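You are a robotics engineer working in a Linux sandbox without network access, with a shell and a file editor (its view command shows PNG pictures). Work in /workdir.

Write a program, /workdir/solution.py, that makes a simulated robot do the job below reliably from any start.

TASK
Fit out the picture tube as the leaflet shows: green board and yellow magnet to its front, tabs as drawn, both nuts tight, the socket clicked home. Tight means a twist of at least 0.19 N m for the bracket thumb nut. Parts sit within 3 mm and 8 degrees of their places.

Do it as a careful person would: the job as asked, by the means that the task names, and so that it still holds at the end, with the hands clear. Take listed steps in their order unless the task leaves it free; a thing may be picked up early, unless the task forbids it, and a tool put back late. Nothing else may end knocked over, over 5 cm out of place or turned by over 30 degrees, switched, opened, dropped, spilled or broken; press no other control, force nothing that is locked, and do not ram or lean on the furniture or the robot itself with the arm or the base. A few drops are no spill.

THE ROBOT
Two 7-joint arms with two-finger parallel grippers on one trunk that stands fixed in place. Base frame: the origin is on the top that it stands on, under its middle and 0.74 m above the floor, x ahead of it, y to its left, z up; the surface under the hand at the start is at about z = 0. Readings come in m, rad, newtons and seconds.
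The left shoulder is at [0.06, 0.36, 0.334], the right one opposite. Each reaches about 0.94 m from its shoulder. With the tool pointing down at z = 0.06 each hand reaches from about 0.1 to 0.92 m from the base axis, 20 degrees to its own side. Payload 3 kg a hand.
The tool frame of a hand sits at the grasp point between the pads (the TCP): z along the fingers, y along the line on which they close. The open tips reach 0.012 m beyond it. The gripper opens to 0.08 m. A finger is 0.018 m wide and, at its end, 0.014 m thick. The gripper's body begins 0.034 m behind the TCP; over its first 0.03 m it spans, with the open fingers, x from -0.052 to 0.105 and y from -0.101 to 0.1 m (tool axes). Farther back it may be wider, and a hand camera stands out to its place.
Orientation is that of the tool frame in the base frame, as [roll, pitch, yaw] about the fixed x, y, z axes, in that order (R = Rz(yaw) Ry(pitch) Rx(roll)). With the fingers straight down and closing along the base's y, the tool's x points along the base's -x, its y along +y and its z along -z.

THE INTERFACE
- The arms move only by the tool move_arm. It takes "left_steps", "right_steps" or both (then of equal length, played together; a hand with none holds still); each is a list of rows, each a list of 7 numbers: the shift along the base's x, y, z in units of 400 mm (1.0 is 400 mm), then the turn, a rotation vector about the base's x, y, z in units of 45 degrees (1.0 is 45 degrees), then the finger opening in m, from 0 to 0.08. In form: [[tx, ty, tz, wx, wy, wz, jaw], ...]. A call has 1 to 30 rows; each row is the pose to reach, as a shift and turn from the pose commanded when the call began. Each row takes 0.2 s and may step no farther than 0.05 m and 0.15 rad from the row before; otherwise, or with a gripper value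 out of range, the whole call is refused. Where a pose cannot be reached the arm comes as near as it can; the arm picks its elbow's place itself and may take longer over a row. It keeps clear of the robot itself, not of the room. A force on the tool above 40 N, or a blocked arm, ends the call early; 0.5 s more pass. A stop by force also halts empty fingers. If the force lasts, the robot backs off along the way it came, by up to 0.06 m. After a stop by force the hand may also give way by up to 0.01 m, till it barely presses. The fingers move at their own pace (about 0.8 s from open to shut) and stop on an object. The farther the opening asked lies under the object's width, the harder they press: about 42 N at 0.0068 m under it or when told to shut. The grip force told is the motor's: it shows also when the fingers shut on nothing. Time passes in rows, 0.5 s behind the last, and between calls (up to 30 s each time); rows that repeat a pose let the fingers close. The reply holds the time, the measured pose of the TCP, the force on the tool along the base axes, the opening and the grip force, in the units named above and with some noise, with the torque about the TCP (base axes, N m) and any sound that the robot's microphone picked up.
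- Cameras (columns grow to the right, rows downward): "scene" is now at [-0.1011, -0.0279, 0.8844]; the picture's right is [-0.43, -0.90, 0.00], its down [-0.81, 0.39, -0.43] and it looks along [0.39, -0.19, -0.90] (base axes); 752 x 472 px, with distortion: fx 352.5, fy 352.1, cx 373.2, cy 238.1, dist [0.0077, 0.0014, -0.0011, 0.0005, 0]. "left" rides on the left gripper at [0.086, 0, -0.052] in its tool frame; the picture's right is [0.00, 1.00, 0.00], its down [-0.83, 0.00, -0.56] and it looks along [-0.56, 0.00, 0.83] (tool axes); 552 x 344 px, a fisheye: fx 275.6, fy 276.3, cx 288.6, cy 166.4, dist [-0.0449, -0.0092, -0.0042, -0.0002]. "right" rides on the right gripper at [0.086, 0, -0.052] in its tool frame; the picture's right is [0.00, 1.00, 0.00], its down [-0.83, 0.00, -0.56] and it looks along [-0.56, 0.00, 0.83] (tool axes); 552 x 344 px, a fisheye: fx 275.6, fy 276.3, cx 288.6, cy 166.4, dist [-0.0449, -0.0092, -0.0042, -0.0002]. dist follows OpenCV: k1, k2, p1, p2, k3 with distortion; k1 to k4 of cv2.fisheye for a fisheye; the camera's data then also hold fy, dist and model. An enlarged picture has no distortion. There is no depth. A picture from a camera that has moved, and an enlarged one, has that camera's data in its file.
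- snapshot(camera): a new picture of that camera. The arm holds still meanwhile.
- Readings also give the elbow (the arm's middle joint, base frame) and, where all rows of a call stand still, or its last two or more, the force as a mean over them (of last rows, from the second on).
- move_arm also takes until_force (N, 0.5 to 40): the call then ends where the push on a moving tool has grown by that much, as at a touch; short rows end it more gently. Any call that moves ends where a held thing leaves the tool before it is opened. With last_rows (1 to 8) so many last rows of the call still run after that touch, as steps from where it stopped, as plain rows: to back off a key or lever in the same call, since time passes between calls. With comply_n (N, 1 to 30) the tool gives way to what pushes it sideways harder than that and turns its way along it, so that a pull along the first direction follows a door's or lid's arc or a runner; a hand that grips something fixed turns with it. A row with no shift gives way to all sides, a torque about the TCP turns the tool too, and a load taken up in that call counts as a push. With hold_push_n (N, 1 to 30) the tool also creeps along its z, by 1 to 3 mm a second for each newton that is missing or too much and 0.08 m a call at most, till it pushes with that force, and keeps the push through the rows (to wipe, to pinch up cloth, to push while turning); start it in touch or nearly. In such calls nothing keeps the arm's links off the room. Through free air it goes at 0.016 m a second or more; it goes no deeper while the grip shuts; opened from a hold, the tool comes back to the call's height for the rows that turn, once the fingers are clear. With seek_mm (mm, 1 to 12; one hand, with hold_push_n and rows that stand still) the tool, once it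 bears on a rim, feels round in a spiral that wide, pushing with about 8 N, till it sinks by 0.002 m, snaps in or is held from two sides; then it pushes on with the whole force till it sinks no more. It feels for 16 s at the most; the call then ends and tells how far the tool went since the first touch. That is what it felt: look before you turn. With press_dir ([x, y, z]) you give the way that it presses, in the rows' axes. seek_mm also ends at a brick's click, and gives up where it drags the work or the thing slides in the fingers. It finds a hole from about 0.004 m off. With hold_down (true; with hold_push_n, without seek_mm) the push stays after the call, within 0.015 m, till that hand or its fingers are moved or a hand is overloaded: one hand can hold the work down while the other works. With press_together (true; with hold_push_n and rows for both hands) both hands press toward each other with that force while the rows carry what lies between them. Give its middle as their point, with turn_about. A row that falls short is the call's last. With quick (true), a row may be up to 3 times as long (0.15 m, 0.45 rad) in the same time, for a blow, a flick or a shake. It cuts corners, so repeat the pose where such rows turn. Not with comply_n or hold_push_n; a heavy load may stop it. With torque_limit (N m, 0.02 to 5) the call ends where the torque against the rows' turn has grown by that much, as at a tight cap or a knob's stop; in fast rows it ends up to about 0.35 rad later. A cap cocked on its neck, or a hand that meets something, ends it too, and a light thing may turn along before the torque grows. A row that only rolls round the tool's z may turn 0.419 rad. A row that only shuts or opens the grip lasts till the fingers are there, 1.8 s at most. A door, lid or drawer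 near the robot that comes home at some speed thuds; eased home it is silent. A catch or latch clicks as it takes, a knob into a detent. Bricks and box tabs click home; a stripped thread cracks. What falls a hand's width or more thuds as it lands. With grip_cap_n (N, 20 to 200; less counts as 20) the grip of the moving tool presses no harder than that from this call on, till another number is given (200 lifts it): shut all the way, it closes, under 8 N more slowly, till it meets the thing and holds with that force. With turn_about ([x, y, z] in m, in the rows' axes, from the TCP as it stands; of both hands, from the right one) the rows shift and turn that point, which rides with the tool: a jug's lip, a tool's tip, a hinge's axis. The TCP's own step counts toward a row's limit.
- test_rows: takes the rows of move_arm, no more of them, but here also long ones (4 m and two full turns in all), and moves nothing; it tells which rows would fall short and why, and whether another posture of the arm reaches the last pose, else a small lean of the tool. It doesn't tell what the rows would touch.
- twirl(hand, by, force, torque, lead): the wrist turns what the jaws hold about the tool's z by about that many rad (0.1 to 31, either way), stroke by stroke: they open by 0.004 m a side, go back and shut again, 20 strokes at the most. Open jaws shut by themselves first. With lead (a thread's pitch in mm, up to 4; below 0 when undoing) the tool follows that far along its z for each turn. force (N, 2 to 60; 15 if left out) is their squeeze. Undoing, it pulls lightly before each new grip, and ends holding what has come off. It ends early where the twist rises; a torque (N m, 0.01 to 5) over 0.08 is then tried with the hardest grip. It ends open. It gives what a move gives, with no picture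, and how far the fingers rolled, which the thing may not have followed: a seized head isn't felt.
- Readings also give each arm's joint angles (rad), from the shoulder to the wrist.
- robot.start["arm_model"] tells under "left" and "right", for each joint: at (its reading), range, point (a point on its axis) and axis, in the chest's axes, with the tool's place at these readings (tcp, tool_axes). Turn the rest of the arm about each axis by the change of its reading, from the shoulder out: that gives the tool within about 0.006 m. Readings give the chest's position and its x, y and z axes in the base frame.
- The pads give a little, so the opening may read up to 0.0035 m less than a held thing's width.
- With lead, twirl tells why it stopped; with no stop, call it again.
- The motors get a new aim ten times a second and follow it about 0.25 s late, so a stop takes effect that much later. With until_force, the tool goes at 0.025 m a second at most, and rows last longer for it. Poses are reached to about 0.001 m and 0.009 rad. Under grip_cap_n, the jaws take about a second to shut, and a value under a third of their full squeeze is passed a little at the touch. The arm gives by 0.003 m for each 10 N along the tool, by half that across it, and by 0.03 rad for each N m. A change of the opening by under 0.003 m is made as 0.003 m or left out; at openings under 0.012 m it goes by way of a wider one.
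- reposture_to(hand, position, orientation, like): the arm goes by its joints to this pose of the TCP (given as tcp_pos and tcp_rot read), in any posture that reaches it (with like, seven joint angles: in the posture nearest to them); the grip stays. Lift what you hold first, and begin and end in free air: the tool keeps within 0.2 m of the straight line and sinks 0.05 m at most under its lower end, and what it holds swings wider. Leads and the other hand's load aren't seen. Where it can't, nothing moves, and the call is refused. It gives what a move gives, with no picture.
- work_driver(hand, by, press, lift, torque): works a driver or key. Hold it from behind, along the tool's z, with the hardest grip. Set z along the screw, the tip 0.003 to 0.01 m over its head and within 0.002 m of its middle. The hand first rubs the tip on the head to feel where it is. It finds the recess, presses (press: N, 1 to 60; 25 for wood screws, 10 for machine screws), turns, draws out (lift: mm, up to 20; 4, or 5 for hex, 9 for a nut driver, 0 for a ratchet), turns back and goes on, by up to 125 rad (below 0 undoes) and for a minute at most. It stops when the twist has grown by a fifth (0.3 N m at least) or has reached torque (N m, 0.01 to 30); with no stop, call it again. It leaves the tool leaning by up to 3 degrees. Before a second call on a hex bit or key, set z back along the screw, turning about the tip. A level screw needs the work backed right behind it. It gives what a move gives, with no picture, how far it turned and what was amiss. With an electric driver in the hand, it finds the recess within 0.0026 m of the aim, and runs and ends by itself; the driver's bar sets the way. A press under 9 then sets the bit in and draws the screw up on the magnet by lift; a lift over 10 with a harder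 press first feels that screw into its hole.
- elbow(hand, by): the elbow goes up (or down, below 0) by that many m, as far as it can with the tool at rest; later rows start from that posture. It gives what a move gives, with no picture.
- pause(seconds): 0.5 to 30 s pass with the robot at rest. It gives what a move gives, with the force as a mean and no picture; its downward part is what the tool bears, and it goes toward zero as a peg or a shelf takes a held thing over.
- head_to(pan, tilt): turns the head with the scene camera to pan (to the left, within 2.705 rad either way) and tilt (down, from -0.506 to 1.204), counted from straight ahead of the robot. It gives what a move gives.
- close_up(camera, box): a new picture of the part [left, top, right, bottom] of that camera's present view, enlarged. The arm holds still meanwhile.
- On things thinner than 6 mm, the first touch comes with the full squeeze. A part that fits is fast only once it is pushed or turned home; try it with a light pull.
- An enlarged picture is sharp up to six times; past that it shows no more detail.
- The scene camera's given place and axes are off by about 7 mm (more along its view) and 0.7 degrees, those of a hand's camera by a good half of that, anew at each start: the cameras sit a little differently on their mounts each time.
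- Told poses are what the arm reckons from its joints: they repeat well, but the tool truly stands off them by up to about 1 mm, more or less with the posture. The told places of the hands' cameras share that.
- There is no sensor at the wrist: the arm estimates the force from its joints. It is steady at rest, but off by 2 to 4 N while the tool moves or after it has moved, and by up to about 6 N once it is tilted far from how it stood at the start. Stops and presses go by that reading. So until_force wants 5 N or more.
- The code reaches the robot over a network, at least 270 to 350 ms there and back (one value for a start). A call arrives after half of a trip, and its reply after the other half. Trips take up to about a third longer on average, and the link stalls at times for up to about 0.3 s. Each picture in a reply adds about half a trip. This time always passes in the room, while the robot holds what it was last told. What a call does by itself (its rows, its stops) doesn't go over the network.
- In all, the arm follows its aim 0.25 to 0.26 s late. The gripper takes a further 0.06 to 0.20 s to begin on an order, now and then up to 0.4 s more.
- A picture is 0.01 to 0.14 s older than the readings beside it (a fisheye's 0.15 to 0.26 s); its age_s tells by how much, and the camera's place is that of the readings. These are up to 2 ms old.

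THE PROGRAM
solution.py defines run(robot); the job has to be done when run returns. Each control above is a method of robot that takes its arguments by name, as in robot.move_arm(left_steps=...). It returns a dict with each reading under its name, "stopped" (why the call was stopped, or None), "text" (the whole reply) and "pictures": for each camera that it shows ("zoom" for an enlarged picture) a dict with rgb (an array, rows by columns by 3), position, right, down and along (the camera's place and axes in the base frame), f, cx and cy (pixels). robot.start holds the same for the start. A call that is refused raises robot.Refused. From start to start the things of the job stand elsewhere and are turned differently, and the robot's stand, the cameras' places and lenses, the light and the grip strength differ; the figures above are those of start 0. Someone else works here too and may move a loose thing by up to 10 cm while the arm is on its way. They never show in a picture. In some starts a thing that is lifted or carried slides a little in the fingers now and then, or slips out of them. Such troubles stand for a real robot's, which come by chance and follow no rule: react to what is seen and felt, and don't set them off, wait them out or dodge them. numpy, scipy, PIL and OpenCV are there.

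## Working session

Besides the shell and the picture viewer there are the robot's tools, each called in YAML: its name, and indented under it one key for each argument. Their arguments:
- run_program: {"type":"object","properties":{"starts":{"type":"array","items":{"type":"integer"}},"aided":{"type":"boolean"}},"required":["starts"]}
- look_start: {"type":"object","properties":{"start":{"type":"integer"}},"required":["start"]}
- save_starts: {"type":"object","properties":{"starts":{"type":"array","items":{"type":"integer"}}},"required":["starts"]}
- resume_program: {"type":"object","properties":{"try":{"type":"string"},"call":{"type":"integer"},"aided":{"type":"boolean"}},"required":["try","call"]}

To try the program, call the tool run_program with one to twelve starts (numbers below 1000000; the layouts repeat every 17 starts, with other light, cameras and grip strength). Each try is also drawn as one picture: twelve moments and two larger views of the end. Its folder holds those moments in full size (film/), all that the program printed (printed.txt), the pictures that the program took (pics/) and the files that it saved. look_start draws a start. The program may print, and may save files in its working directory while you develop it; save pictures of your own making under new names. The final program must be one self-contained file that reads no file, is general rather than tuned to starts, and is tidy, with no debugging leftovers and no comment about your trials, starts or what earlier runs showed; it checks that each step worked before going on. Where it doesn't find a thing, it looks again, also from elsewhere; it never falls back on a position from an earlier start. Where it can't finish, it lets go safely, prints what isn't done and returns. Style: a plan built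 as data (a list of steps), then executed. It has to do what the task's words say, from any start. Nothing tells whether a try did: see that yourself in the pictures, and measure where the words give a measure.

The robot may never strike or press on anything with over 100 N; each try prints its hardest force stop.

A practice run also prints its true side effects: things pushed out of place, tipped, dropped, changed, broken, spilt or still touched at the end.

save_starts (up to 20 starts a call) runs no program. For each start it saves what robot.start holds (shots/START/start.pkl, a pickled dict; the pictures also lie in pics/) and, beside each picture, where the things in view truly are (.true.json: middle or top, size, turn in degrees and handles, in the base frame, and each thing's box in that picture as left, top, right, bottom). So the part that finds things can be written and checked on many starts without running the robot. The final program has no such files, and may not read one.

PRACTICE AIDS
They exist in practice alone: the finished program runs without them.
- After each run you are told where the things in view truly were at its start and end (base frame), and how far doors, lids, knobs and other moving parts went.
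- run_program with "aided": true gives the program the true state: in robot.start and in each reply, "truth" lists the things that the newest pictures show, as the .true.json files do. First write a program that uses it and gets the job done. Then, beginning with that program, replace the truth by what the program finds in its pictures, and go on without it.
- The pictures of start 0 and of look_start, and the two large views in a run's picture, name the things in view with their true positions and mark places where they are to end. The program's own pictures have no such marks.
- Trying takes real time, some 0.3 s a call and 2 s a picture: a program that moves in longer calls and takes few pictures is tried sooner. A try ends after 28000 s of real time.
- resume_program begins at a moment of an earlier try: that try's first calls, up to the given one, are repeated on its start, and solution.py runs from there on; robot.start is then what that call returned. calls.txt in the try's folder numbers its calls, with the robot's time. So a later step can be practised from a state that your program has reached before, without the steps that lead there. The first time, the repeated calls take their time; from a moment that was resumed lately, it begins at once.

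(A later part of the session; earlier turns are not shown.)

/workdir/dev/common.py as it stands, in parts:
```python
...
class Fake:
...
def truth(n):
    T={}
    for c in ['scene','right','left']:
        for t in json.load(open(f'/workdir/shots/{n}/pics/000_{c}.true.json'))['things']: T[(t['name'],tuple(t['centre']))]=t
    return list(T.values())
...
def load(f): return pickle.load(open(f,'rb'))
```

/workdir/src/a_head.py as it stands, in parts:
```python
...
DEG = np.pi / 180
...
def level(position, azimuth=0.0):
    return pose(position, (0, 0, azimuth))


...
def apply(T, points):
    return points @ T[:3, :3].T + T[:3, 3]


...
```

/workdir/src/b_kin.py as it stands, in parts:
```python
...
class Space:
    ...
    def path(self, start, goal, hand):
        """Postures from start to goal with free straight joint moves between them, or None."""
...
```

run_program:
  starts: [21,22,23,24,25,26,27,28,29,30,31,33]
  aided: true

```text
start 21: the program ran to its end; ended at 130 s after 66 calls; force stops 0; side effects: none; picture: runs/030_start21/film.png
truly, at the start (base frame, m): rubber cushion ring middle [0.137, -0.216, 0.004], turned -107.0 degrees; deflection yoke middle [0.161, -0.094, 0.016], turned 77.0 degrees; yoke bracket middle [0.255, -0.381, 0.017], turned 7.0 degrees; red centring ring middle [0.397, -0.011, 0.004], turned -139.0 degrees; blue centring ring middle [0.441, -0.165, 0.004], turned 17.0 degrees; focus magnet middle [0.307, 0.013, 0.007], turned 51.0 degrees; ion trap middle [0.199, 0.017, 0.005], turned -37.0 degrees; bracket thumb nut middle [0.208, -0.455, 0.007], turned -112.0 degrees; bracket thumb nut middle [0.372, -0.366, 0.007], turned -53.0 degrees; neck socket middle [0.44, -0.341, 0.009], turned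 -64.0 degrees; picture tube leaflet middle [0.591, -0.136, 0.133], turned -88.0 degrees; tall glass tube middle [0.229, -0.548, 0.053], turned -90.0 degrees; black metal tube middle [0.229, -0.598, 0.036], turned -90.0 degrees; yellow coil can middle [0.177, -0.548, 0.037], turned -90.0 degrees; bracket rest middle [0.255, -0.381, 0.007], turned -83.0 degrees; red metal tube middle [0.177, -0.598, 0.036], turned -90.0 degrees
truly, at the end (base frame, m): rubber cushion ring middle [0.137, -0.216, 0.004], turned -107.0 degrees; deflection yoke middle [0.161, -0.094, 0.016], turned 77.0 degrees; yoke bracket middle [0.255, -0.381, 0.017], turned 7.0 degrees; red centring ring middle [0.397, -0.011, 0.004], turned -139.0 degrees; blue centring ring middle [0.441, -0.165, 0.004], turned 17.0 degrees; focus magnet middle [0.307, 0.013, 0.007], turned 51.0 degrees; ion trap middle [0.199, 0.017, 0.005], turned -37.0 degrees; bracket thumb nut middle [0.208, -0.455, 0.007], turned -112.0 degrees; bracket thumb nut middle [0.372, -0.366, 0.007], turned -53.0 degrees; neck socket middle [0.44, -0.341, 0.009], turned -64.0 degrees; channel knob middle [0.24, 0.145, 0.01], turned -90.0 degrees; detent star middle [0.32, 0.16, 0.006], turned -90.0 degrees; nylon collar middle [0.25, 0.205, 0.005], turned -90.0 degrees; turret thumb nut middle [0.225, 0.26, 0.007], turned -90.0 degrees; retaining plate middle [0.31, 0.245, 0.007], turned -90.0 degrees; picture tube middle [0.257, -0.25, 0.086], turned -90.0 degrees

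start 22: the program ran to its end; ended at 114 s after 63 calls; force stops 0; side effects: none; picture: runs/030_start22/film.png
truly, at the start (base frame, m): rubber cushion ring middle [0.083, 0.009, 0.004], turned -99.0 degrees; deflection yoke middle [0.13, -0.474, 0.016], turned -32.0 degrees; yoke bracket middle [0.358, -0.482, 0.017], turned 9.0 degrees; red centring ring middle [0.338, -0.142, 0.004], turned -62.0 degrees; blue centring ring middle [0.388, -0.379, 0.004], turned 103.0 degrees; focus magnet middle [0.237, -0.066, 0.007], turned -99.0 degrees; ion trap middle [0.284, -0.233, 0.005], turned -119.0 degrees; bracket thumb nut middle [0.204, -0.482, 0.007], turned -112.0 degrees; bracket thumb nut middle [0.246, -0.548, 0.007], turned -89.0 degrees; neck socket middle [0.404, -0.564, 0.009], turned -65.0 degrees; picture tube leaflet middle [0.587, -0.298, 0.133], turned -81.0 degrees; bracket rest middle [0.358, -0.482, 0.007], turned -81.0 degrees; picture tube middle [0.257, -0.35, 0.086], turned -90.0 degrees; tall glass tube middle [0.229, -0.648, 0.053], turned -90.0 degrees; yellow coil can middle [0.177, -0.648, 0.037], turned -90.0 degrees; black metal tube middle [0.229, -0.698, 0.036], turned -90.0 degrees
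truly, at the end (base frame, m): rubber cushion ring middle [0.083, 0.009, 0.004], turned -99.0 degrees; yoke bracket middle [0.358, -0.482, 0.017], turned 9.0 degrees; red centring ring middle [0.338, -0.142, 0.004], turned -62.0 degrees; blue centring ring middle [0.388, -0.379, 0.004], turned 103.0 degrees; focus magnet middle [0.237, -0.066, 0.007], turned -99.0 degrees; ion trap middle [0.284, -0.233, 0.005], turned -119.0 degrees; neck socket middle [0.404, -0.564, 0.009], turned -65.0 degrees; channel knob middle [0.24, 0.045, 0.01], turned -90.0 degrees; nylon collar middle [0.25, 0.105, 0.005], turned -90.0 degrees; turret thumb nut middle [0.225, 0.16, 0.007], turned -90.0 degrees; detent star middle [0.32, 0.06, 0.006], turned -90.0 degrees; retaining plate middle [0.31, 0.145, 0.007], turned -90.0 degrees; turret leaflet middle [0.564, 0.28, 0.133], turned -90.0 degrees; brown channel strip middle [0.324, 0.4, 0.039], turned -90.0 degrees; turret drum middle [0.27, 0.28, 0.081], turned -90.0 degrees; green channel strip middle [0.324, 0.44, 0.039], turned -90.0 degrees

start 23: the program ran to its end; ended at 115 s after 63 calls; force stops 0; side effects: none; picture: runs/030_start23/film.png
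truly, at the start (base frame, m): rubber cushion ring middle [0.382, -0.4, 0.004], turned -21.0 degrees; deflection yoke middle [0.118, -0.239, 0.016], turned 33.0 degrees; yoke bracket middle [0.305, -0.526, 0.017], turned -2.0 degrees; red centring ring middle [0.083, -0.477, 0.004], turned -103.0 degrees; blue centring ring middle [0.338, -0.216, 0.004], turned 5.0 degrees; focus magnet middle [0.24, -0.237, 0.007], turned -15.0 degrees; ion trap middle [0.415, -0.272, 0.005], turned -50.0 degrees; bracket thumb nut middle [0.185, -0.525, 0.007], turned -98.0 degrees; bracket thumb nut middle [0.169, -0.584, 0.007], turned 66.0 degrees; neck socket middle [0.332, -0.622, 0.009], turned -147.0 degrees; tube shield middle [0.073, -0.748, 0.043], turned -90.0 degrees; tube shield middle [0.125, -0.698, 0.043], turned -90.0 degrees; miniature tube middle [0.125, -0.748, 0.035], turned -90.0 degrees; miniature tube middle [0.073, -0.698, 0.035], turned -90.0 degrees; fluted knob middle [0.021, -0.748, 0.025], turned -90.0 degrees; red metal tube middle [0.177, -0.748, 0.036], turned -90.0 degrees
truly, at the end (base frame, m): rubber cushion ring middle [0.382, -0.4, 0.004], turned -21.0 degrees; deflection yoke middle [0.118, -0.239, 0.016], turned 33.0 degrees; yoke bracket middle [0.305, -0.526, 0.017], turned -2.0 degrees; red centring ring middle [0.083, -0.477, 0.004], turned -103.0 degrees; blue centring ring middle [0.338, -0.216, 0.004], turned 5.0 degrees; focus magnet middle [0.24, -0.237, 0.007], turned -15.0 degrees; ion trap middle [0.359, -0.295, 0.005], turned -56.0 degrees; bracket thumb nut middle [0.185, -0.525, 0.007], turned -98.0 degrees; neck socket middle [0.332, -0.622, 0.009], turned -147.0 degrees; picture tube middle [0.257, -0.4, 0.086],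 turned -90.0 degrees; detent star middle [0.32, 0.01, 0.006], turned -90.0 degrees; channel knob middle [0.24, -0.005, 0.01], turned -90.0 degrees; nylon collar middle [0.25, 0.055, 0.005], turned -90.0 degrees; picture tube leaflet middle [0.563, -0.397, 0.133], turned -89.0 degrees; retaining plate middle [0.31, 0.095, 0.007], turned -90.0 degrees; brown channel strip middle [0.324, 0.35, 0.039], turned -90.0 degrees

start 24: the program ran to its end; ended at 106 s after 63 calls; force stops 0; side effects: none; picture: runs/030_start24/film.png
truly, at the start (base frame, m): rubber cushion ring middle [0.169, -0.179, 0.004], turned 70.0 degrees; deflection yoke middle [0.381, -0.324, 0.016], turned 122.0 degrees; yoke bracket middle [0.28, -0.485, 0.017], turned 3.0 degrees; red centring ring middle [0.284, -0.072, 0.004], turned 180.0 degrees; blue centring ring middle [0.352, -0.031, 0.004], turned 162.0 degrees; focus magnet middle [0.225, -0.087, 0.007], turned -78.0 degrees; ion trap middle [0.381, -0.16, 0.005], turned 165.0 degrees; bracket thumb nut middle [0.196, -0.554, 0.007], turned 15.0 degrees; neck socket middle [0.361, -0.548, 0.009], turned -91.0 degrees; picture tube leaflet middle [0.558, -0.398, 0.133], turned -82.0 degrees; bracket rest middle [0.28, -0.485, 0.007], turned -87.0 degrees; picture tube middle [0.257, -0.35, 0.086], turned -90.0 degrees; tall glass tube middle [0.229, -0.648, 0.053], turned -90.0 degrees; turret leaflet middle [0.564, 0.28, 0.133], turned -90.0 degrees; yellow coil can middle [0.177, -0.648, 0.037], turned -90.0 degrees; detent star middle [0.32, 0.06, 0.006], turned -90.0 degrees
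truly, at the end (base frame, m): rubber cushion ring middle [0.169, -0.179, 0.004], turned 70.0 degrees; deflection yoke middle [0.381, -0.324, 0.016], turned 122.0 degrees; yoke bracket middle [0.28, -0.485, 0.017], turned 3.0 degrees; red centring ring middle [0.284, -0.072, 0.004], turned 180.0 degrees; blue centring ring middle [0.352, -0.031, 0.004], turned 162.0 degrees; focus magnet middle [0.254, -0.144, 0.007], turned -77.0 degrees; ion trap middle [0.381, -0.16, 0.005], turned 165.0 degrees; detent star middle [0.32, 0.06, 0.006], turned -90.0 degrees; channel knob middle [0.24, 0.045, 0.01], turned -90.0 degrees; nylon collar middle [0.25, 0.105, 0.005], turned -90.0 degrees; retaining plate middle [0.31, 0.145, 0.007], turned -90.0 degrees; turret thumb nut middle [0.225, 0.16, 0.007], turned -90.0 degrees; turret leaflet middle [0.564, 0.28, 0.133], turned -90.0 degrees; brown channel strip middle [0.324, 0.4, 0.039], turned -90.0 degrees; turret drum middle [0.27, 0.28, 0.081], turned -90.0 degrees; picture tube middle [0.257, -0.35, 0.086], turned -90.0 degrees

start 25: the program ran to its end; ended at 112 s after 69 calls; force stops 0; side effects: none; picture: runs/030_start25/film.png
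truly, at the start (base frame, m): rubber cushion ring middle [0.338, -0.161, 0.004], turned -13.0 degrees; deflection yoke middle [0.072, -0.215, 0.016], turned -34.0 degrees; yoke bracket middle [0.312, -0.474, 0.017], turned -1.0 degrees; red centring ring middle [0.228, -0.206, 0.004], turned -96.0 degrees; blue centring ring middle [0.421, -0.283, 0.004], turned 166.0 degrees; focus magnet middle [0.098, -0.059, 0.007], turned -147.0 degrees; ion trap middle [0.253, -0.066, 0.005], turned -100.0 degrees; bracket thumb nut middle [0.153, -0.421, 0.007], turned 22.0 degrees; bracket thumb nut middle [0.19, -0.543, 0.007], turned -175.0 degrees; neck socket middle [0.427, -0.525, 0.009], turned -84.0 degrees; picture tube leaflet middle [0.584, -0.304, 0.133], turned -96.0 degrees; tall glass tube middle [0.229, -0.648, 0.053], turned -90.0 degrees; bracket rest middle [0.312, -0.474, 0.007], turned -91.0 degrees; black metal tube middle [0.229, -0.698, 0.036], turned -90.0 degrees; picture tube middle [0.257, -0.35, 0.086], turned -90.0 degrees; detent star middle [0.32, 0.06, 0.006], turned -90.0 degrees
truly, at the end (base frame, m): rubber cushion ring middle [0.338, -0.161, 0.004], turned -13.0 degrees; deflection yoke middle [0.072, -0.215, 0.016], turned -34.0 degrees; yoke bracket middle [0.312, -0.474, 0.017], turned -1.0 degrees; red centring ring middle [0.228, -0.206, 0.004], turned -96.0 degrees; blue centring ring middle [0.421, -0.283, 0.004], turned 166.0 degrees; focus magnet middle [0.098, -0.059, 0.007], turned -147.0 degrees; ion trap middle [0.253, -0.066, 0.005], turned -100.0 degrees; bracket thumb nut middle [0.153, -0.421, 0.007], turned 22.0 degrees; neck socket middle [0.427, -0.525, 0.009], turned -84.0 degrees; channel knob middle [0.24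, 0.045, 0.01], turned -90.0 degrees; nylon collar middle [0.25, 0.105, 0.005], turned -90.0 degrees; detent star middle [0.32, 0.06, 0.006], turned -90.0 degrees; turret thumb nut middle [0.225, 0.16, 0.007], turned -90.0 degrees; retaining plate middle [0.31, 0.145, 0.007], turned -90.0 degrees; turret leaflet middle [0.564, 0.28, 0.133], turned -90.0 degrees; brown channel strip middle [0.324, 0.4, 0.039], turned -90.0 degrees

start 26: the program ran to its end; ended at 113 s after 69 calls; force stops 0; side effects: none; picture: runs/030_start26/film.png
truly, at the start (base frame, m): rubber cushion ring middle [0.117, -0.044, 0.004], turned 128.0 degrees; deflection yoke middle [0.272, -0.212, 0.016], turned 73.0 degrees; yoke bracket middle [0.35, -0.484, 0.017], turned 13.0 degrees; red centring ring middle [0.375, -0.24, 0.004], turned 98.0 degrees; blue centring ring middle [0.183, -0.198, 0.004], turned 128.0 degrees; focus magnet middle [0.261, -0.136, 0.007], turned -96.0 degrees; ion trap middle [0.355, -0.161, 0.005], turned 87.0 degrees; bracket thumb nut middle [0.205, -0.553, 0.007], turned -107.0 degrees; bracket thumb nut middle [0.257, -0.571, 0.007], turned -87.0 degrees; neck socket middle [0.235, -0.5, 0.009], turned 95.0 degrees; picture tube leaflet middle [0.588, -0.283, 0.133], turned -88.0 degrees; picture tube middle [0.257, -0.35, 0.086], turned -90.0 degrees; detent star middle [0.32, 0.06, 0.006], turned -90.0 degrees; bracket rest middle [0.35, -0.484, 0.007], turned -77.0 degrees; tall glass tube middle [0.229, -0.648, 0.053], turned -90.0 degrees; turret leaflet middle [0.564, 0.28, 0.133], turned -90.0 degrees
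truly, at the end (base frame, m): rubber cushion ring middle [0.117, -0.044, 0.004], turned 128.0 degrees; deflection yoke middle [0.272, -0.212, 0.016], turned 73.0 degrees; yoke bracket middle [0.35, -0.484, 0.017], turned 13.0 degrees; red centring ring middle [0.375, -0.24, 0.004], turned 98.0 degrees; blue centring ring middle [0.183, -0.198, 0.004], turned 128.0 degrees; focus magnet middle [0.261, -0.136, 0.007], turned -96.0 degrees; ion trap middle [0.355, -0.161, 0.005], turned 87.0 degrees; channel knob middle [0.24, 0.045, 0.01], turned -90.0 degrees; nylon collar middle [0.25, 0.105, 0.005], turned -90.0 degrees; detent star middle [0.32, 0.06, 0.006], turned -90.0 degrees; turret thumb nut middle [0.225, 0.16, 0.007], turned -90.0 degrees; retaining plate middle [0.31, 0.145, 0.007], turned -90.0 degrees; turret leaflet middle [0.564, 0.28, 0.133], turned -90.0 degrees; brown channel strip middle [0.324, 0.4, 0.039], turned -90.0 degrees; picture tube middle [0.257, -0.35, 0.086], turned -90.0 degrees; red channel strip middle [0.274, 0.4, 0.039], turned -90.0 degrees

start 27: the program ran to its end; ended at 101 s after 58 calls; force stops 0; side effects: none; picture: runs/030_start27/film.png
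truly, at the start (base frame, m): rubber cushion ring middle [0.458, -0.392, 0.004], turned 89.0 degrees; deflection yoke middle [0.232, -0.263, 0.016], turned 98.0 degrees; yoke bracket middle [0.253, -0.542, 0.017], turned 0.0 degrees; red centring ring middle [0.42, -0.058, 0.004], turned 151.0 degrees; blue centring ring middle [0.433, -0.224, 0.004], turned -9.0 degrees; focus magnet middle [0.297, -0.183, 0.007], turned -110.0 degrees; ion trap middle [0.382, -0.409, 0.005], turned 113.0 degrees; bracket thumb nut middle [0.13, -0.484, 0.007], turned 13.0 degrees; bracket thumb nut middle [0.248, -0.624, 0.007], turned -88.0 degrees; neck socket middle [0.413, -0.577, 0.009], turned 100.0 degrees; picture tube leaflet middle [0.61, -0.44, 0.133], turned -92.0 degrees; bracket rest middle [0.253, -0.542, 0.007], turned -90.0 degrees; tall glass tube middle [0.229, -0.698, 0.053], turned -90.0 degrees; picture tube middle [0.257, -0.4, 0.086], turned -90.0 degrees; turret leaflet middle [0.564, 0.23, 0.133], turned -90.0 degrees; black metal tube middle [0.229, -0.748, 0.036], turned -90.0 degrees
truly, at the end (base frame, m): rubber cushion ring middle [0.458, -0.392, 0.004], turned 89.0 degrees; deflection yoke middle [0.232, -0.263, 0.016], turned 98.0 degrees; yoke bracket middle [0.253, -0.542, 0.017], turned 0.0 degrees; red centring ring middle [0.42, -0.058, 0.004], turned 151.0 degrees; blue centring ring middle [0.433, -0.224, 0.004], turned -9.0 degrees; focus magnet middle [0.297, -0.183, 0.007], turned -110.0 degrees; ion trap middle [0.382, -0.409, 0.005], turned 113.0 degrees; neck socket middle [0.413, -0.577, 0.009], turned 100.0 degrees; detent star middle [0.32, 0.01, 0.006], turned -90.0 degrees; channel knob middle [0.24, -0.005, 0.01], turned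 -90.0 degrees; retaining plate middle [0.31, 0.095, 0.007], turned -90.0 degrees; nylon collar middle [0.25, 0.055, 0.005], turned -90.0 degrees; turret thumb nut middle [0.225, 0.11, 0.007], turned -90.0 degrees; brown channel strip middle [0.324, 0.35, 0.039], turned -90.0 degrees; turret leaflet middle [0.564, 0.23, 0.133], turned -90.0 degrees; green channel strip middle [0.324, 0.39, 0.039], turned -90.0 degrees

start 28: the program ran to its end; ended at 101 s after 60 calls; force stops 0; side effects: none; picture: runs/030_start28/film.png
truly, at the start (base frame, m): rubber cushion ring middle [0.157, -0.099, 0.004], turned 14.0 degrees; deflection yoke middle [0.397, -0.2, 0.016], turned 121.0 degrees; yoke bracket middle [0.249, -0.482, 0.017], turned -4.0 degrees; red centring ring middle [0.405, -0.385, 0.004], turned 57.0 degrees; blue centring ring middle [0.417, -0.097, 0.004], turned 31.0 degrees; focus magnet middle [0.275, -0.047, 0.007], turned -100.0 degrees; ion trap middle [0.186, -0.036, 0.005], turned -62.0 degrees; bracket thumb nut middle [0.167, -0.555, 0.007], turned -102.0 degrees; bracket thumb nut middle [0.238, -0.57, 0.007], turned -74.0 degrees; neck socket middle [0.379, -0.446, 0.009], turned -141.0 degrees; bracket rest middle [0.249, -0.482, 0.007], turned -94.0 degrees; picture tube middle [0.257, -0.35, 0.086], turned -90.0 degrees; tall glass tube middle [0.229, -0.648, 0.053], turned -90.0 degrees; picture tube leaflet middle [0.587, -0.318, 0.133], turned -92.0 degrees; yellow coil can middle [0.177, -0.648, 0.037], turned -90.0 degrees; black metal tube middle [0.229, -0.698, 0.036], turned -90.0 degrees
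truly, at the end (base frame, m): rubber cushion ring middle [0.157, -0.099, 0.004], turned 14.0 degrees; deflection yoke middle [0.397, -0.2, 0.016], turned 121.0 degrees; yoke bracket middle [0.249, -0.482, 0.017], turned -4.0 degrees; red centring ring middle [0.405, -0.385, 0.004], turned 57.0 degrees; blue centring ring middle [0.417, -0.097, 0.004], turned 31.0 degrees; focus magnet middle [0.275, -0.047, 0.007], turned -100.0 degrees; ion trap middle [0.186, -0.036, 0.005], turned -62.0 degrees; bracket thumb nut middle [0.167, -0.555, 0.007], turned -102.0 degrees; neck socket middle [0.379, -0.446, 0.009], turned -141.0 degrees; channel knob middle [0.24, 0.045, 0.01], turned -90.0 degrees; detent star middle [0.32, 0.06, 0.006], turned -90.0 degrees; turret thumb nut middle [0.225, 0.16, 0.007], turned -90.0 degrees; retaining plate middle [0.31, 0.145, 0.007], turned -90.0 degrees; turret leaflet middle [0.564, 0.28, 0.133], turned -90.0 degrees; brown channel strip middle [0.324, 0.4, 0.039], turned -90.0 degrees; turret drum middle [0.27, 0.28, 0.081], turned -90.0 degrees

start 29: the program ran to its end; ended at 102 s after 63 calls; force stops 0; side effects: none; picture: runs/030_start29/film.png
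truly, at the start (base frame, m): rubber cushion ring middle [0.402, -0.352, 0.004], turned 114.0 degrees; deflection yoke middle [0.132, -0.493, 0.016], turned 146.0 degrees; yoke bracket middle [0.275, -0.472, 0.017], turned 3.0 degrees; red centring ring middle [0.4, -0.195, 0.004], turned 91.0 degrees; blue centring ring middle [0.05, -0.19, 0.004], turned -170.0 degrees; focus magnet middle [0.276, -0.097, 0.007], turned -62.0 degrees; ion trap middle [0.295, -0.177, 0.005], turned 54.0 degrees; bracket thumb nut middle [0.221, -0.571, 0.007], turned -97.0 degrees; bracket thumb nut middle [0.415, -0.474, 0.007], turned 105.0 degrees; neck socket middle [0.302, -0.573, 0.009], turned -59.0 degrees; tube shield middle [0.073, -0.698, 0.043], turned -90.0 degrees; miniature tube middle [0.125, -0.698, 0.035], turned -90.0 degrees; fluted knob middle [0.021, -0.698, 0.025], turned -90.0 degrees; tube shield middle [0.125, -0.648, 0.043], turned -90.0 degrees; red metal tube middle [0.177, -0.698, 0.036], turned -90.0 degrees; miniature tube middle [0.073, -0.648, 0.035], turned -90.0 degrees
truly, at the end (base frame, m): rubber cushion ring middle [0.402, -0.352, 0.004], turned 114.0 degrees; deflection yoke middle [0.132, -0.493, 0.016], turned 146.0 degrees; yoke bracket middle [0.275, -0.472, 0.017], turned 3.0 degrees; red centring ring middle [0.4, -0.195, 0.004], turned 91.0 degrees; blue centring ring middle [0.05, -0.19, 0.004], turned -170.0 degrees; focus magnet middle [0.276, -0.097, 0.007], turned -62.0 degrees; ion trap middle [0.295, -0.177, 0.005], turned 54.0 degrees; bracket thumb nut middle [0.221, -0.571, 0.007], turned -97.0 degrees; bracket thumb nut middle [0.415, -0.474, 0.007], turned 105.0 degrees; neck socket middle [0.302, -0.573, 0.009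], turned -59.0 degrees; channel knob middle [0.24, 0.045, 0.01], turned -90.0 degrees; detent star middle [0.32, 0.06, 0.006], turned -90.0 degrees; nylon collar middle [0.25, 0.105, 0.005], turned -90.0 degrees; retaining plate middle [0.31, 0.145, 0.007], turned -90.0 degrees; picture tube middle [0.257, -0.35, 0.086], turned -90.0 degrees; turret thumb nut middle [0.225, 0.16, 0.007], turned -90.0 degrees

start 30: the program ran to its end; ended at 117 s after 67 calls; force stops 0; side effects: none; picture: runs/030_start30/film.png
truly, at the start (base frame, m): rubber cushion ring middle [0.024, -0.182, 0.004], turned 174.0 degrees; deflection yoke middle [0.313, -0.298, 0.016], turned 14.0 degrees; yoke bracket middle [0.199, -0.578, 0.017], turned -9.0 degrees; red centring ring middle [0.386, -0.441, 0.004], turned -131.0 degrees; blue centring ring middle [0.298, -0.125, 0.004], turned 169.0 degrees; focus magnet middle [0.141, -0.26, 0.007], turned -115.0 degrees; ion trap middle [0.431, -0.35, 0.005], turned 65.0 degrees; bracket thumb nut middle [0.152, -0.672, 0.007], turned 74.0 degrees; bracket thumb nut middle [0.386, -0.647, 0.007], turned -81.0 degrees; neck socket middle [0.447, -0.512, 0.009], turned 156.0 degrees; picture tube middle [0.257, -0.45, 0.086], turned -90.0 degrees; picture tube leaflet middle [0.597, -0.497, 0.133], turned -96.0 degrees; bracket rest middle [0.199, -0.578, 0.007], turned -99.0 degrees; tall glass tube middle [0.229, -0.748, 0.053], turned -90.0 degrees; turret leaflet middle [0.564, 0.18, 0.133], turned -90.0 degrees; yellow coil can middle [0.177, -0.748, 0.037], turned -90.0 degrees
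truly, at the end (base frame, m): rubber cushion ring middle [0.024, -0.182, 0.004], turned 174.0 degrees; deflection yoke middle [0.313, -0.298, 0.016], turned 14.0 degrees; yoke bracket middle [0.199, -0.578, 0.017], turned -9.0 degrees; red centring ring middle [0.386, -0.441, 0.004], turned -131.0 degrees; blue centring ring middle [0.298, -0.125, 0.004], turned 169.0 degrees; focus magnet middle [0.141, -0.26, 0.007], turned -115.0 degrees; ion trap middle [0.431, -0.35, 0.005], turned 65.0 degrees; bracket thumb nut middle [0.386, -0.647, 0.007], turned -81.0 degrees; neck socket middle [0.447, -0.512, 0.009], turned 156.0 degrees; channel knob middle [0.24, -0.055, 0.01], turned -90.0 degrees; detent star middle [0.32, -0.04, 0.006], turned -90.0 degrees; nylon collar middle [0.25, 0.005, 0.005], turned -90.0 degrees; retaining plate middle [0.31, 0.045, 0.007], turned -90.0 degrees; turret thumb nut middle [0.225, 0.06, 0.007], turned -90.0 degrees; turret drum middle [0.27, 0.18, 0.081], turned -90.0 degrees; green channel strip middle [0.324, 0.34, 0.039], turned -90.0 degrees

start 31: the program crashed; ended at 28 s after 19 calls; force stops 0; side effects: none; picture: runs/030_start31/film.png
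truly, at the start (base frame, m): rubber cushion ring middle [0.32, -0.191, 0.004], turned -84.0 degrees; deflection yoke middle [0.127, -0.498, 0.016], turned -137.0 degrees; yoke bracket middle [0.264, -0.482, 0.017], turned 4.0 degrees; red centring ring middle [0.401, -0.335, 0.004], turned 107.0 degrees; blue centring ring middle [0.239, -0.03, 0.004], turned 87.0 degrees; focus magnet middle [0.24, -0.173, 0.007], turned 122.0 degrees; ion trap middle [0.404, -0.216, 0.005], turned -153.0 degrees; bracket thumb nut middle [0.226, -0.541, 0.007], turned 167.0 degrees; bracket thumb nut middle [0.379, -0.485, 0.007], turned -116.0 degrees; neck socket middle [0.294, -0.592, 0.009], turned -66.0 degrees; tube shield middle [0.073, -0.698, 0.043], turned -90.0 degrees; miniature tube middle [0.125, -0.698, 0.035], turned -90.0 degrees; tube shield middle [0.125, -0.648, 0.043], turned -90.0 degrees; fluted knob middle [0.021, -0.698, 0.025], turned -90.0 degrees; red metal tube middle [0.177, -0.698, 0.036], turned -90.0 degrees; miniature tube middle [0.073, -0.648, 0.035], turned -90.0 degrees
truly, at the end (base frame, m): rubber cushion ring middle [0.32, -0.191, 0.004], turned -84.0 degrees; deflection yoke middle [0.127, -0.498, 0.016], turned -137.0 degrees; yoke bracket middle [0.264, -0.482, 0.017], turned 4.0 degrees; red centring ring middle [0.401, -0.335, 0.004], turned 107.0 degrees; blue centring ring middle [0.239, -0.03, 0.004], turned 87.0 degrees; focus magnet middle [0.24, -0.173, 0.007], turned 122.0 degrees; ion trap middle [0.404, -0.216, 0.005], turned -153.0 degrees; bracket thumb nut middle [0.226, -0.541, 0.007], turned 167.0 degrees; bracket thumb nut middle [0.379, -0.485, 0.007], turned -116.0 degrees; neck socket middle [0.294, -0.592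, 0.009], turned -66.0 degrees; turret leaflet middle [0.564, 0.28, 0.133], turned -90.0 degrees; brown channel strip middle [0.324, 0.4, 0.039], turned -90.0 degrees; green channel strip middle [0.324, 0.44, 0.039], turned -90.0 degrees; red channel strip middle [0.274, 0.4, 0.039], turned -90.0 degrees; picture tube leaflet middle [0.583, -0.326, 0.133], turned -88.0 degrees; white channel strip middle [0.274, 0.44, 0.039], turned -90.0 degrees
Traceback (most recent call last):
  File "solution.py", line 788, in run
    t=tr['bracket rest']; s.fixed.append(Block(t['centre'],t['yaw']*DEG,(0.022,0.045),0.014))
      ~~^^^^^^^^^^^^^^^^
KeyError: 'bracket rest'

start 33: the program ran to its end; ended at 104 s after 62 calls; force stops 0; side effects: none; picture: runs/030_start33/film.png
truly, at the start (base frame, m): rubber cushion ring middle [0.211, -0.224, 0.004], turned 96.0 degrees; deflection yoke middle [0.341, -0.207, 0.016], turned -11.0 degrees; yoke bracket middle [0.238, -0.492, 0.017], turned 1.0 degrees; red centring ring middle [0.087, -0.011, 0.004], turned -76.0 degrees; blue centring ring middle [0.137, -0.194, 0.004], turned 114.0 degrees; focus magnet middle [0.249, -0.037, 0.007], turned -99.0 degrees; ion trap middle [0.33, -0.124, 0.005], turned -153.0 degrees; bracket thumb nut middle [0.22, -0.572, 0.007], turned -60.0 degrees; bracket thumb nut middle [0.379, -0.442, 0.007], turned -87.0 degrees; neck socket middle [0.375, -0.579, 0.009], turned -58.0 degrees; tall glass tube middle [0.229, -0.648, 0.053], turned -90.0 degrees; bracket rest middle [0.238, -0.492, 0.007], turned -89.0 degrees; picture tube middle [0.257, -0.35, 0.086], turned -90.0 degrees; yellow coil can middle [0.177, -0.648, 0.037], turned -90.0 degrees; black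 metal tube middle [0.229, -0.698, 0.036], turned -90.0 degrees; picture tube leaflet middle [0.585, -0.355, 0.133], turned -92.0 degrees
truly, at the end (base frame, m): rubber cushion ring middle [0.211, -0.224, 0.004], turned 96.0 degrees; red centring ring middle [0.087, -0.011, 0.004], turned -76.0 degrees; blue centring ring middle [0.137, -0.194, 0.004], turned 114.0 degrees; turret thumb nut middle [0.225, 0.16, 0.007], turned -90.0 degrees; turret leaflet middle [0.55, 0.291, 0.133], turned -92.0 degrees; brown channel strip middle [0.324, 0.4, 0.039], turned -90.0 degrees; green channel strip middle [0.324, 0.44, 0.039], turned -90.0 degrees; turret drum middle [0.27, 0.28, 0.081], turned -90.0 degrees; red channel strip middle [0.274, 0.4, 0.039], turned -90.0 degrees; white channel strip middle [0.274, 0.44, 0.039], turned -90.0 degrees; blue channel strip middle [0.224, 0.4, 0.039], turned -90.0 degrees; teal channel strip middle [0.224, 0.44, 0.039], turned -90.0 degrees; strip block middle [0.272, 0.46, 0.015], turned -90.0 degrees; picture tube middle [0.257, -0.35, 0.086], turned -90.0 degrees
```

```bash
cd /workdir; grep -c REFUSED runs/030_*/log.txt | tr '\n' ' '; grep "NOWAY\|stopped" runs/030_*/log.txt | cut -c1-250
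```

```text
runs/030_start21/log.txt:0 runs/030_start22/log.txt:0 runs/030_start23/log.txt:0 runs/030_start24/log.txt:0 runs/030_start25/log.txt:0 runs/030_start26/log.txt:0 runs/030_start27/log.txt:0 runs/030_start28/log.txt:0 runs/030_start29/log.txt:0 runs/030_start30/log.txt:0 runs/030_start31/log.txt:0 runs/030_start33/log.txt:0 
```

```bash
cd /workdir; python3 - <<'E'
exec(open('dev/common.py').read())
for n in range(17):
    s=Fake(n).start; print(n,s['left_tcp_pos'],s['left_tcp_rot'],s['right_tcp_pos'],s['right_tcp_rot'],s['chest position'])
# rectify the leaflet panel
import cv2
ims=[]
for f in sorted(glob.glob('runs/0[23][90]_*/v*leaflet.pkl')):
    d=load(f); c=d['pic']; lf=load(os.path.dirname(f)+'/truth.pkl')['picture tube leaflet']
    L=level(lf['centre'],(lf['yaw']+90)*DEG); up=np.array([0.5,0,1])/np.hypot(.5,1)
    g=np.arange(-0.055,0.055,0.0004); a,b=np.meshgrid(g,g)
    P=np.array([-0.0965+0.5*0.048,-0.15,-0.085])+a[...,None]*np.array([0,-1,0])-b[...,None]*up
    v=apply(L,P)-c['position']; z=v@c['along']
    im=cv2.remap(c['rgb'],(c['cx']+c['f']*(v@c['right'])/z).astype('f4'),(c['cy']+c['f']*(v@c['down'])/z).astype('f4'),cv2.INTER_CUBIC)
    ims.append(np.clip(im*(200/np.percentile(im,90)),0,255).astype('u1'))
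while len(ims)%5: ims.append(ims[0]*0)
cv2.imwrite('pics/a.png',np.vstack([np.hstack(ims[i:i+5]) for i in range(0,len(ims),5)])[...,::-1])
E
head -3 runs/030_start33/log.txt | cut -c1-250
```

```text
0 [0.548, -0.0774, 0.312] [-3.141, 0.0, -3.14] [0.2892, -0.4381, 0.3371] [3.14, 0.0, 3.139] [-0.0001, 0.0001, 0.334]
1 [0.4834, -0.0473, 0.3611] [-3.138, 0.002, -3.14] [0.3516, -0.3821, 0.2924] [3.141, 0.0, -3.141] [-0.0001, -0.0002, 0.3339]
2 [0.5569, -0.0541, 0.3546] [3.142, 0.0, 3.141] [0.4057, -0.5355, 0.3107] [3.141, -0.002, -3.141] [-0.0001, 0.0002, 0.3341]
3 [0.576, -0.1145, 0.3181] [-3.141, 0.0, -3.14] [0.4081, -0.5662, 0.37] [3.141, 0.0, 3.141] [-0.0002, 0.0, 0.3342]
4 [0.5559, -0.0664, 0.3552] [3.142, 0.0, -3.141] [0.3745, -0.5578, 0.3107] [3.14, 0.002, -3.141] [-0.0, -0.0001, 0.334]
5 [0.611, -0.0343, 0.3462] [3.14, 0.0, 3.141] [0.3263, -0.4723, 0.3642] [3.14, 0.0, 3.14] [0.0001, 0.0, 0.3339]
6 [0.5557, -0.0665, 0.3257] [3.141, 0.0, -3.141] [0.0689, -0.7797, 0.2756] [3.141, 0.0, 3.142] [-0.0002, -0.0001, 0.334]
7 [0.5368, -0.0054, 0.3167] [-3.14, 0.0, -3.142] [0.4385, -0.462, 0.3517] [-3.141, 0.0, -3.141] [0.0002, -0.0, 0.3339]
8 [0.5271, -0.0114, 0.2924] [3.142, 0.0, 3.142] [0.3278, -0.4148, 0.3673] [-3.142, 0.0, -3.141] [0.0002, -0.0001, 0.334]
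9 [0.4785, -0.0796, 0.3629] [3.141, 0.0, 3.14] [0.338, -0.4838, 0.3567] [-3.14, 0.0, 3.14] [-0.0001, 0.0002, 0.334]
10 [0.478, -0.0836, 0.3688] [3.142, 0.0, 3.14] [0.3439, -0.5266, 0.3242] [3.141, 0.0, 3.141] [-0.0001, -0.0, 0.3341]
11 [0.6539, -0.012, 0.3263] [3.14, 0.0, -3.142] [0.355, -0.4998, 0.2735] [3.14, 0.0, 3.14] [0.0001, -0.0001, 0.334]
12 [0.4851, -0.016, 0.2962] [3.142, 0.0, 3.141] [0.4103, -0.4838, 0.3704] [-3.14, 0.002, 3.14] [-0.0001, 0.0002, 0.3341]
13 [0.5571, -0.0543, 0.3181] [-3.141, 0.0, 3.142] [0.3264, -0.4547, 0.3482] [-3.142, 0.0, -3.142] [-0.0, 0.0001, 0.3341]
14 [0.5952, -0.0994, 0.3038] [-3.142, 0.0, -3.141] [0.0692, -0.78, 0.2902] [-3.14, 0.0, 3.142] [0.0001, -0.0001, 0.334]
15 [0.5503, -0.1036, 0.3267] [3.141, 0.0, 3.141] [0.4316, -0.5099, 0.2837] [-3.142, 0.0, 3.142] [0.0, 0.0, 0.334]
16 [0.5608, -0.0589, 0.3519] [3.141, 0.0, 3.141] [0.4323, -0.5082, 0.3697] [3.141, 0.0, -3.141] [-0.0, 0.0001, 0.3339]
   #1 move_a t=4 (3.5) p=[0.3462, -0.5087, 0.2953] w=0.0800 F=[0.1, 1.9, -1.2] Tz=-0.03 
   #2 repost t=5 (2.1) p=[0.2998, -0.6299, 0.3504] w=0.0800 F=[0.0, 1.3, -0.5] Tz=-0.04 q=[-0.12, -0.43, -0.51, 2.37, -0.43, 1.56, -0.45] 
   #3 snapshot survey0
```

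View /workdir/pics/a.png

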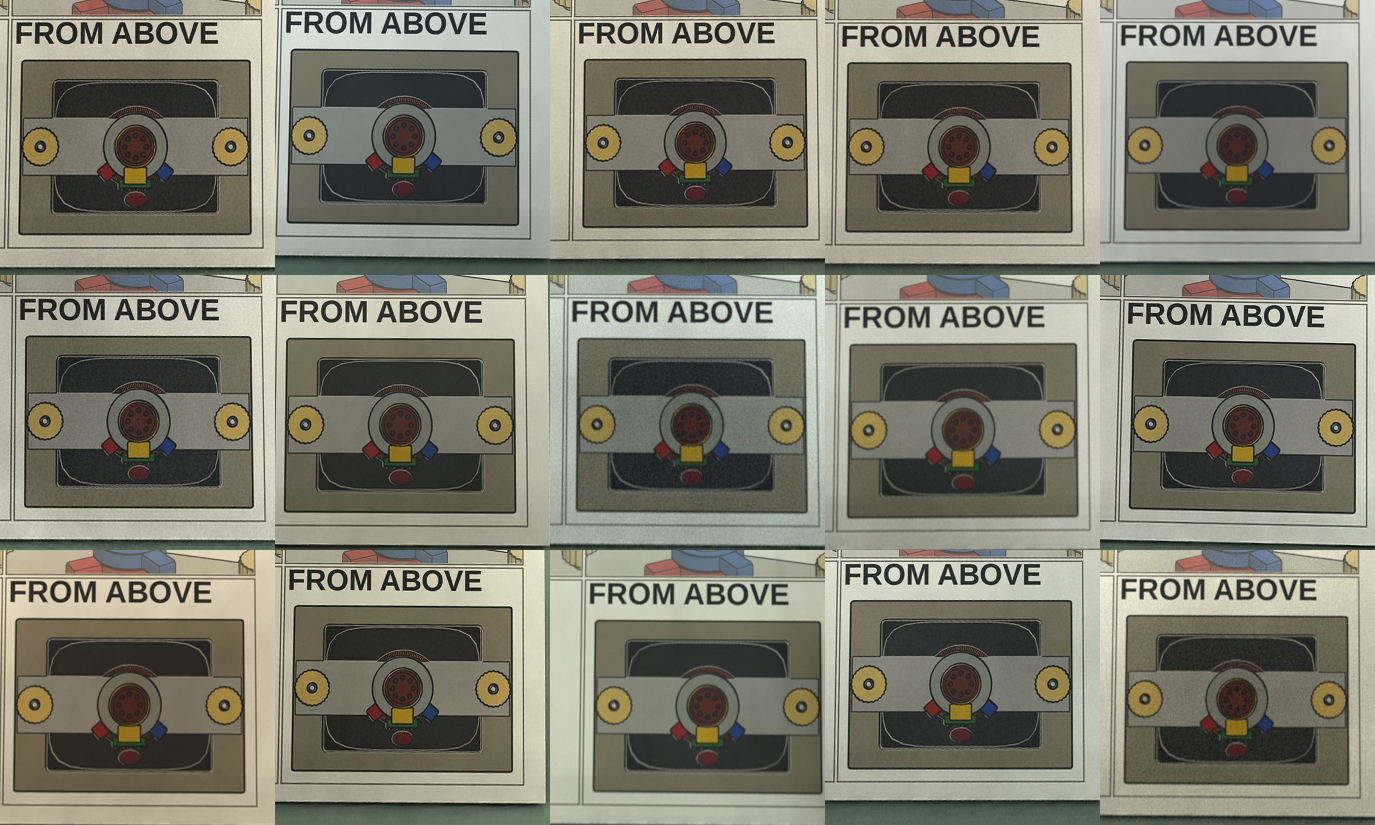

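```bash
cd /workdir; ls; ls src dev; wc -l src/* dev/*; cat src/a_head.py
```

```text
dev
pics
runs
shots
solution.py
src
start0
dev:
aik.py
base0.py
common.py
kin.py
log.py
mk.sh
mont.py
proto.py
r1.py
r2.py
r3.py
r4.py
rect.py
t1.py
t10.py
t11.py
t12.py
t13.py
t2.py
t3.py
t4.py
t5.py
t6.py
t7.py
t8.py
t9.py
vm.py

src:
a_head.py
b_kin.py
c_arm.py
d_parts.py
g_plan.py
   74 src/a_head.py
  260 src/b_kin.py
  118 src/c_arm.py
  103 src/d_parts.py
   83 src/g_plan.py
   60 dev/aik.py
   39 dev/base0.py
   28 dev/common.py
   32 dev/kin.py
   32 dev/log.py
    3 dev/mk.sh
   12 dev/mont.py
  105 dev/proto.py
    8 dev/r1.py
   14 dev/r2.py
   17 dev/r3.py
   30 dev/r4.py
   25 dev/rect.py
   20 dev/t1.py
   18 dev/t10.py
   23 dev/t11.py
   19 dev/t12.py
   11 dev/t13.py
   17 dev/t2.py
   11 dev/t3.py
   12 dev/t4.py
   12 dev/t5.py
   24 dev/t6.py
   18 dev/t7.py
   15 dev/t8.py
   24 dev/t9.py
   12 dev/vm.py
 1279 total
"""Fit out the picture tube as its leaflet shows, working with the right arm and its hand camera.

Lengths are in metres and angles in radians, in the robot's base frame. The job is the list PLAN at the end.
"""
from dataclasses import dataclass, field, replace

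import cv2
import numpy as np
from scipy import ndimage
from scipy.optimize import least_squares
from scipy.spatial.transform import Rotation

MM = 0.001
DEG = np.pi / 180
UP = np.array([0.0, 0.0, 1.0])


class Failed(Exception):
    """A step did not work."""


class NoWay(Failed):
    """The arm has no free way to a pose."""


class Bumped(Failed):
    """The arm met something."""


def wrap(angle, period=2 * np.pi):
    return (angle + period / 2) % period - period / 2


def heading(azimuth):
    return np.array([np.cos(azimuth), np.sin(azimuth), 0.0])


def azimuth_of(vector):
    return np.arctan2(vector[1], vector[0])


def pose(position=(0, 0, 0), turn=(0, 0, 0)):
    """A 4x4 pose from a position and a rotation vector."""
    T = np.eye(4)
    T[:3, :3] = Rotation.from_rotvec(turn).as_matrix()
    T[:3, 3] = position
    return T


def level(position, azimuth=0.0):
    return pose(position, (0, 0, azimuth))


def shifted(T, shift):
    return pose(shift) @ T


def apply(T, points):
    return points @ T[:3, :3].T + T[:3, 3]


def turn_between(A, B):
    """The rotation vector, in base axes, that takes the axes of A to those of B."""
    return Rotation.from_matrix(B[:3, :3] @ A[:3, :3].T).as_rotvec()


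def tool_pose(position, azimuth, lean=0.0):
    """Fingers down with the camera toward `azimuth`; `lean` tips the wrist away from the camera."""
    T = pose(position)
    T[:3, 0] = heading(azimuth) * np.cos(lean) + UP * np.sin(lean)
    T[:3, 2] = heading(azimuth) * np.sin(lean) - UP * np.cos(lean)
    T[:3, 1] = np.cross(T[:3, 2], T[:3, 0])
    return T
```

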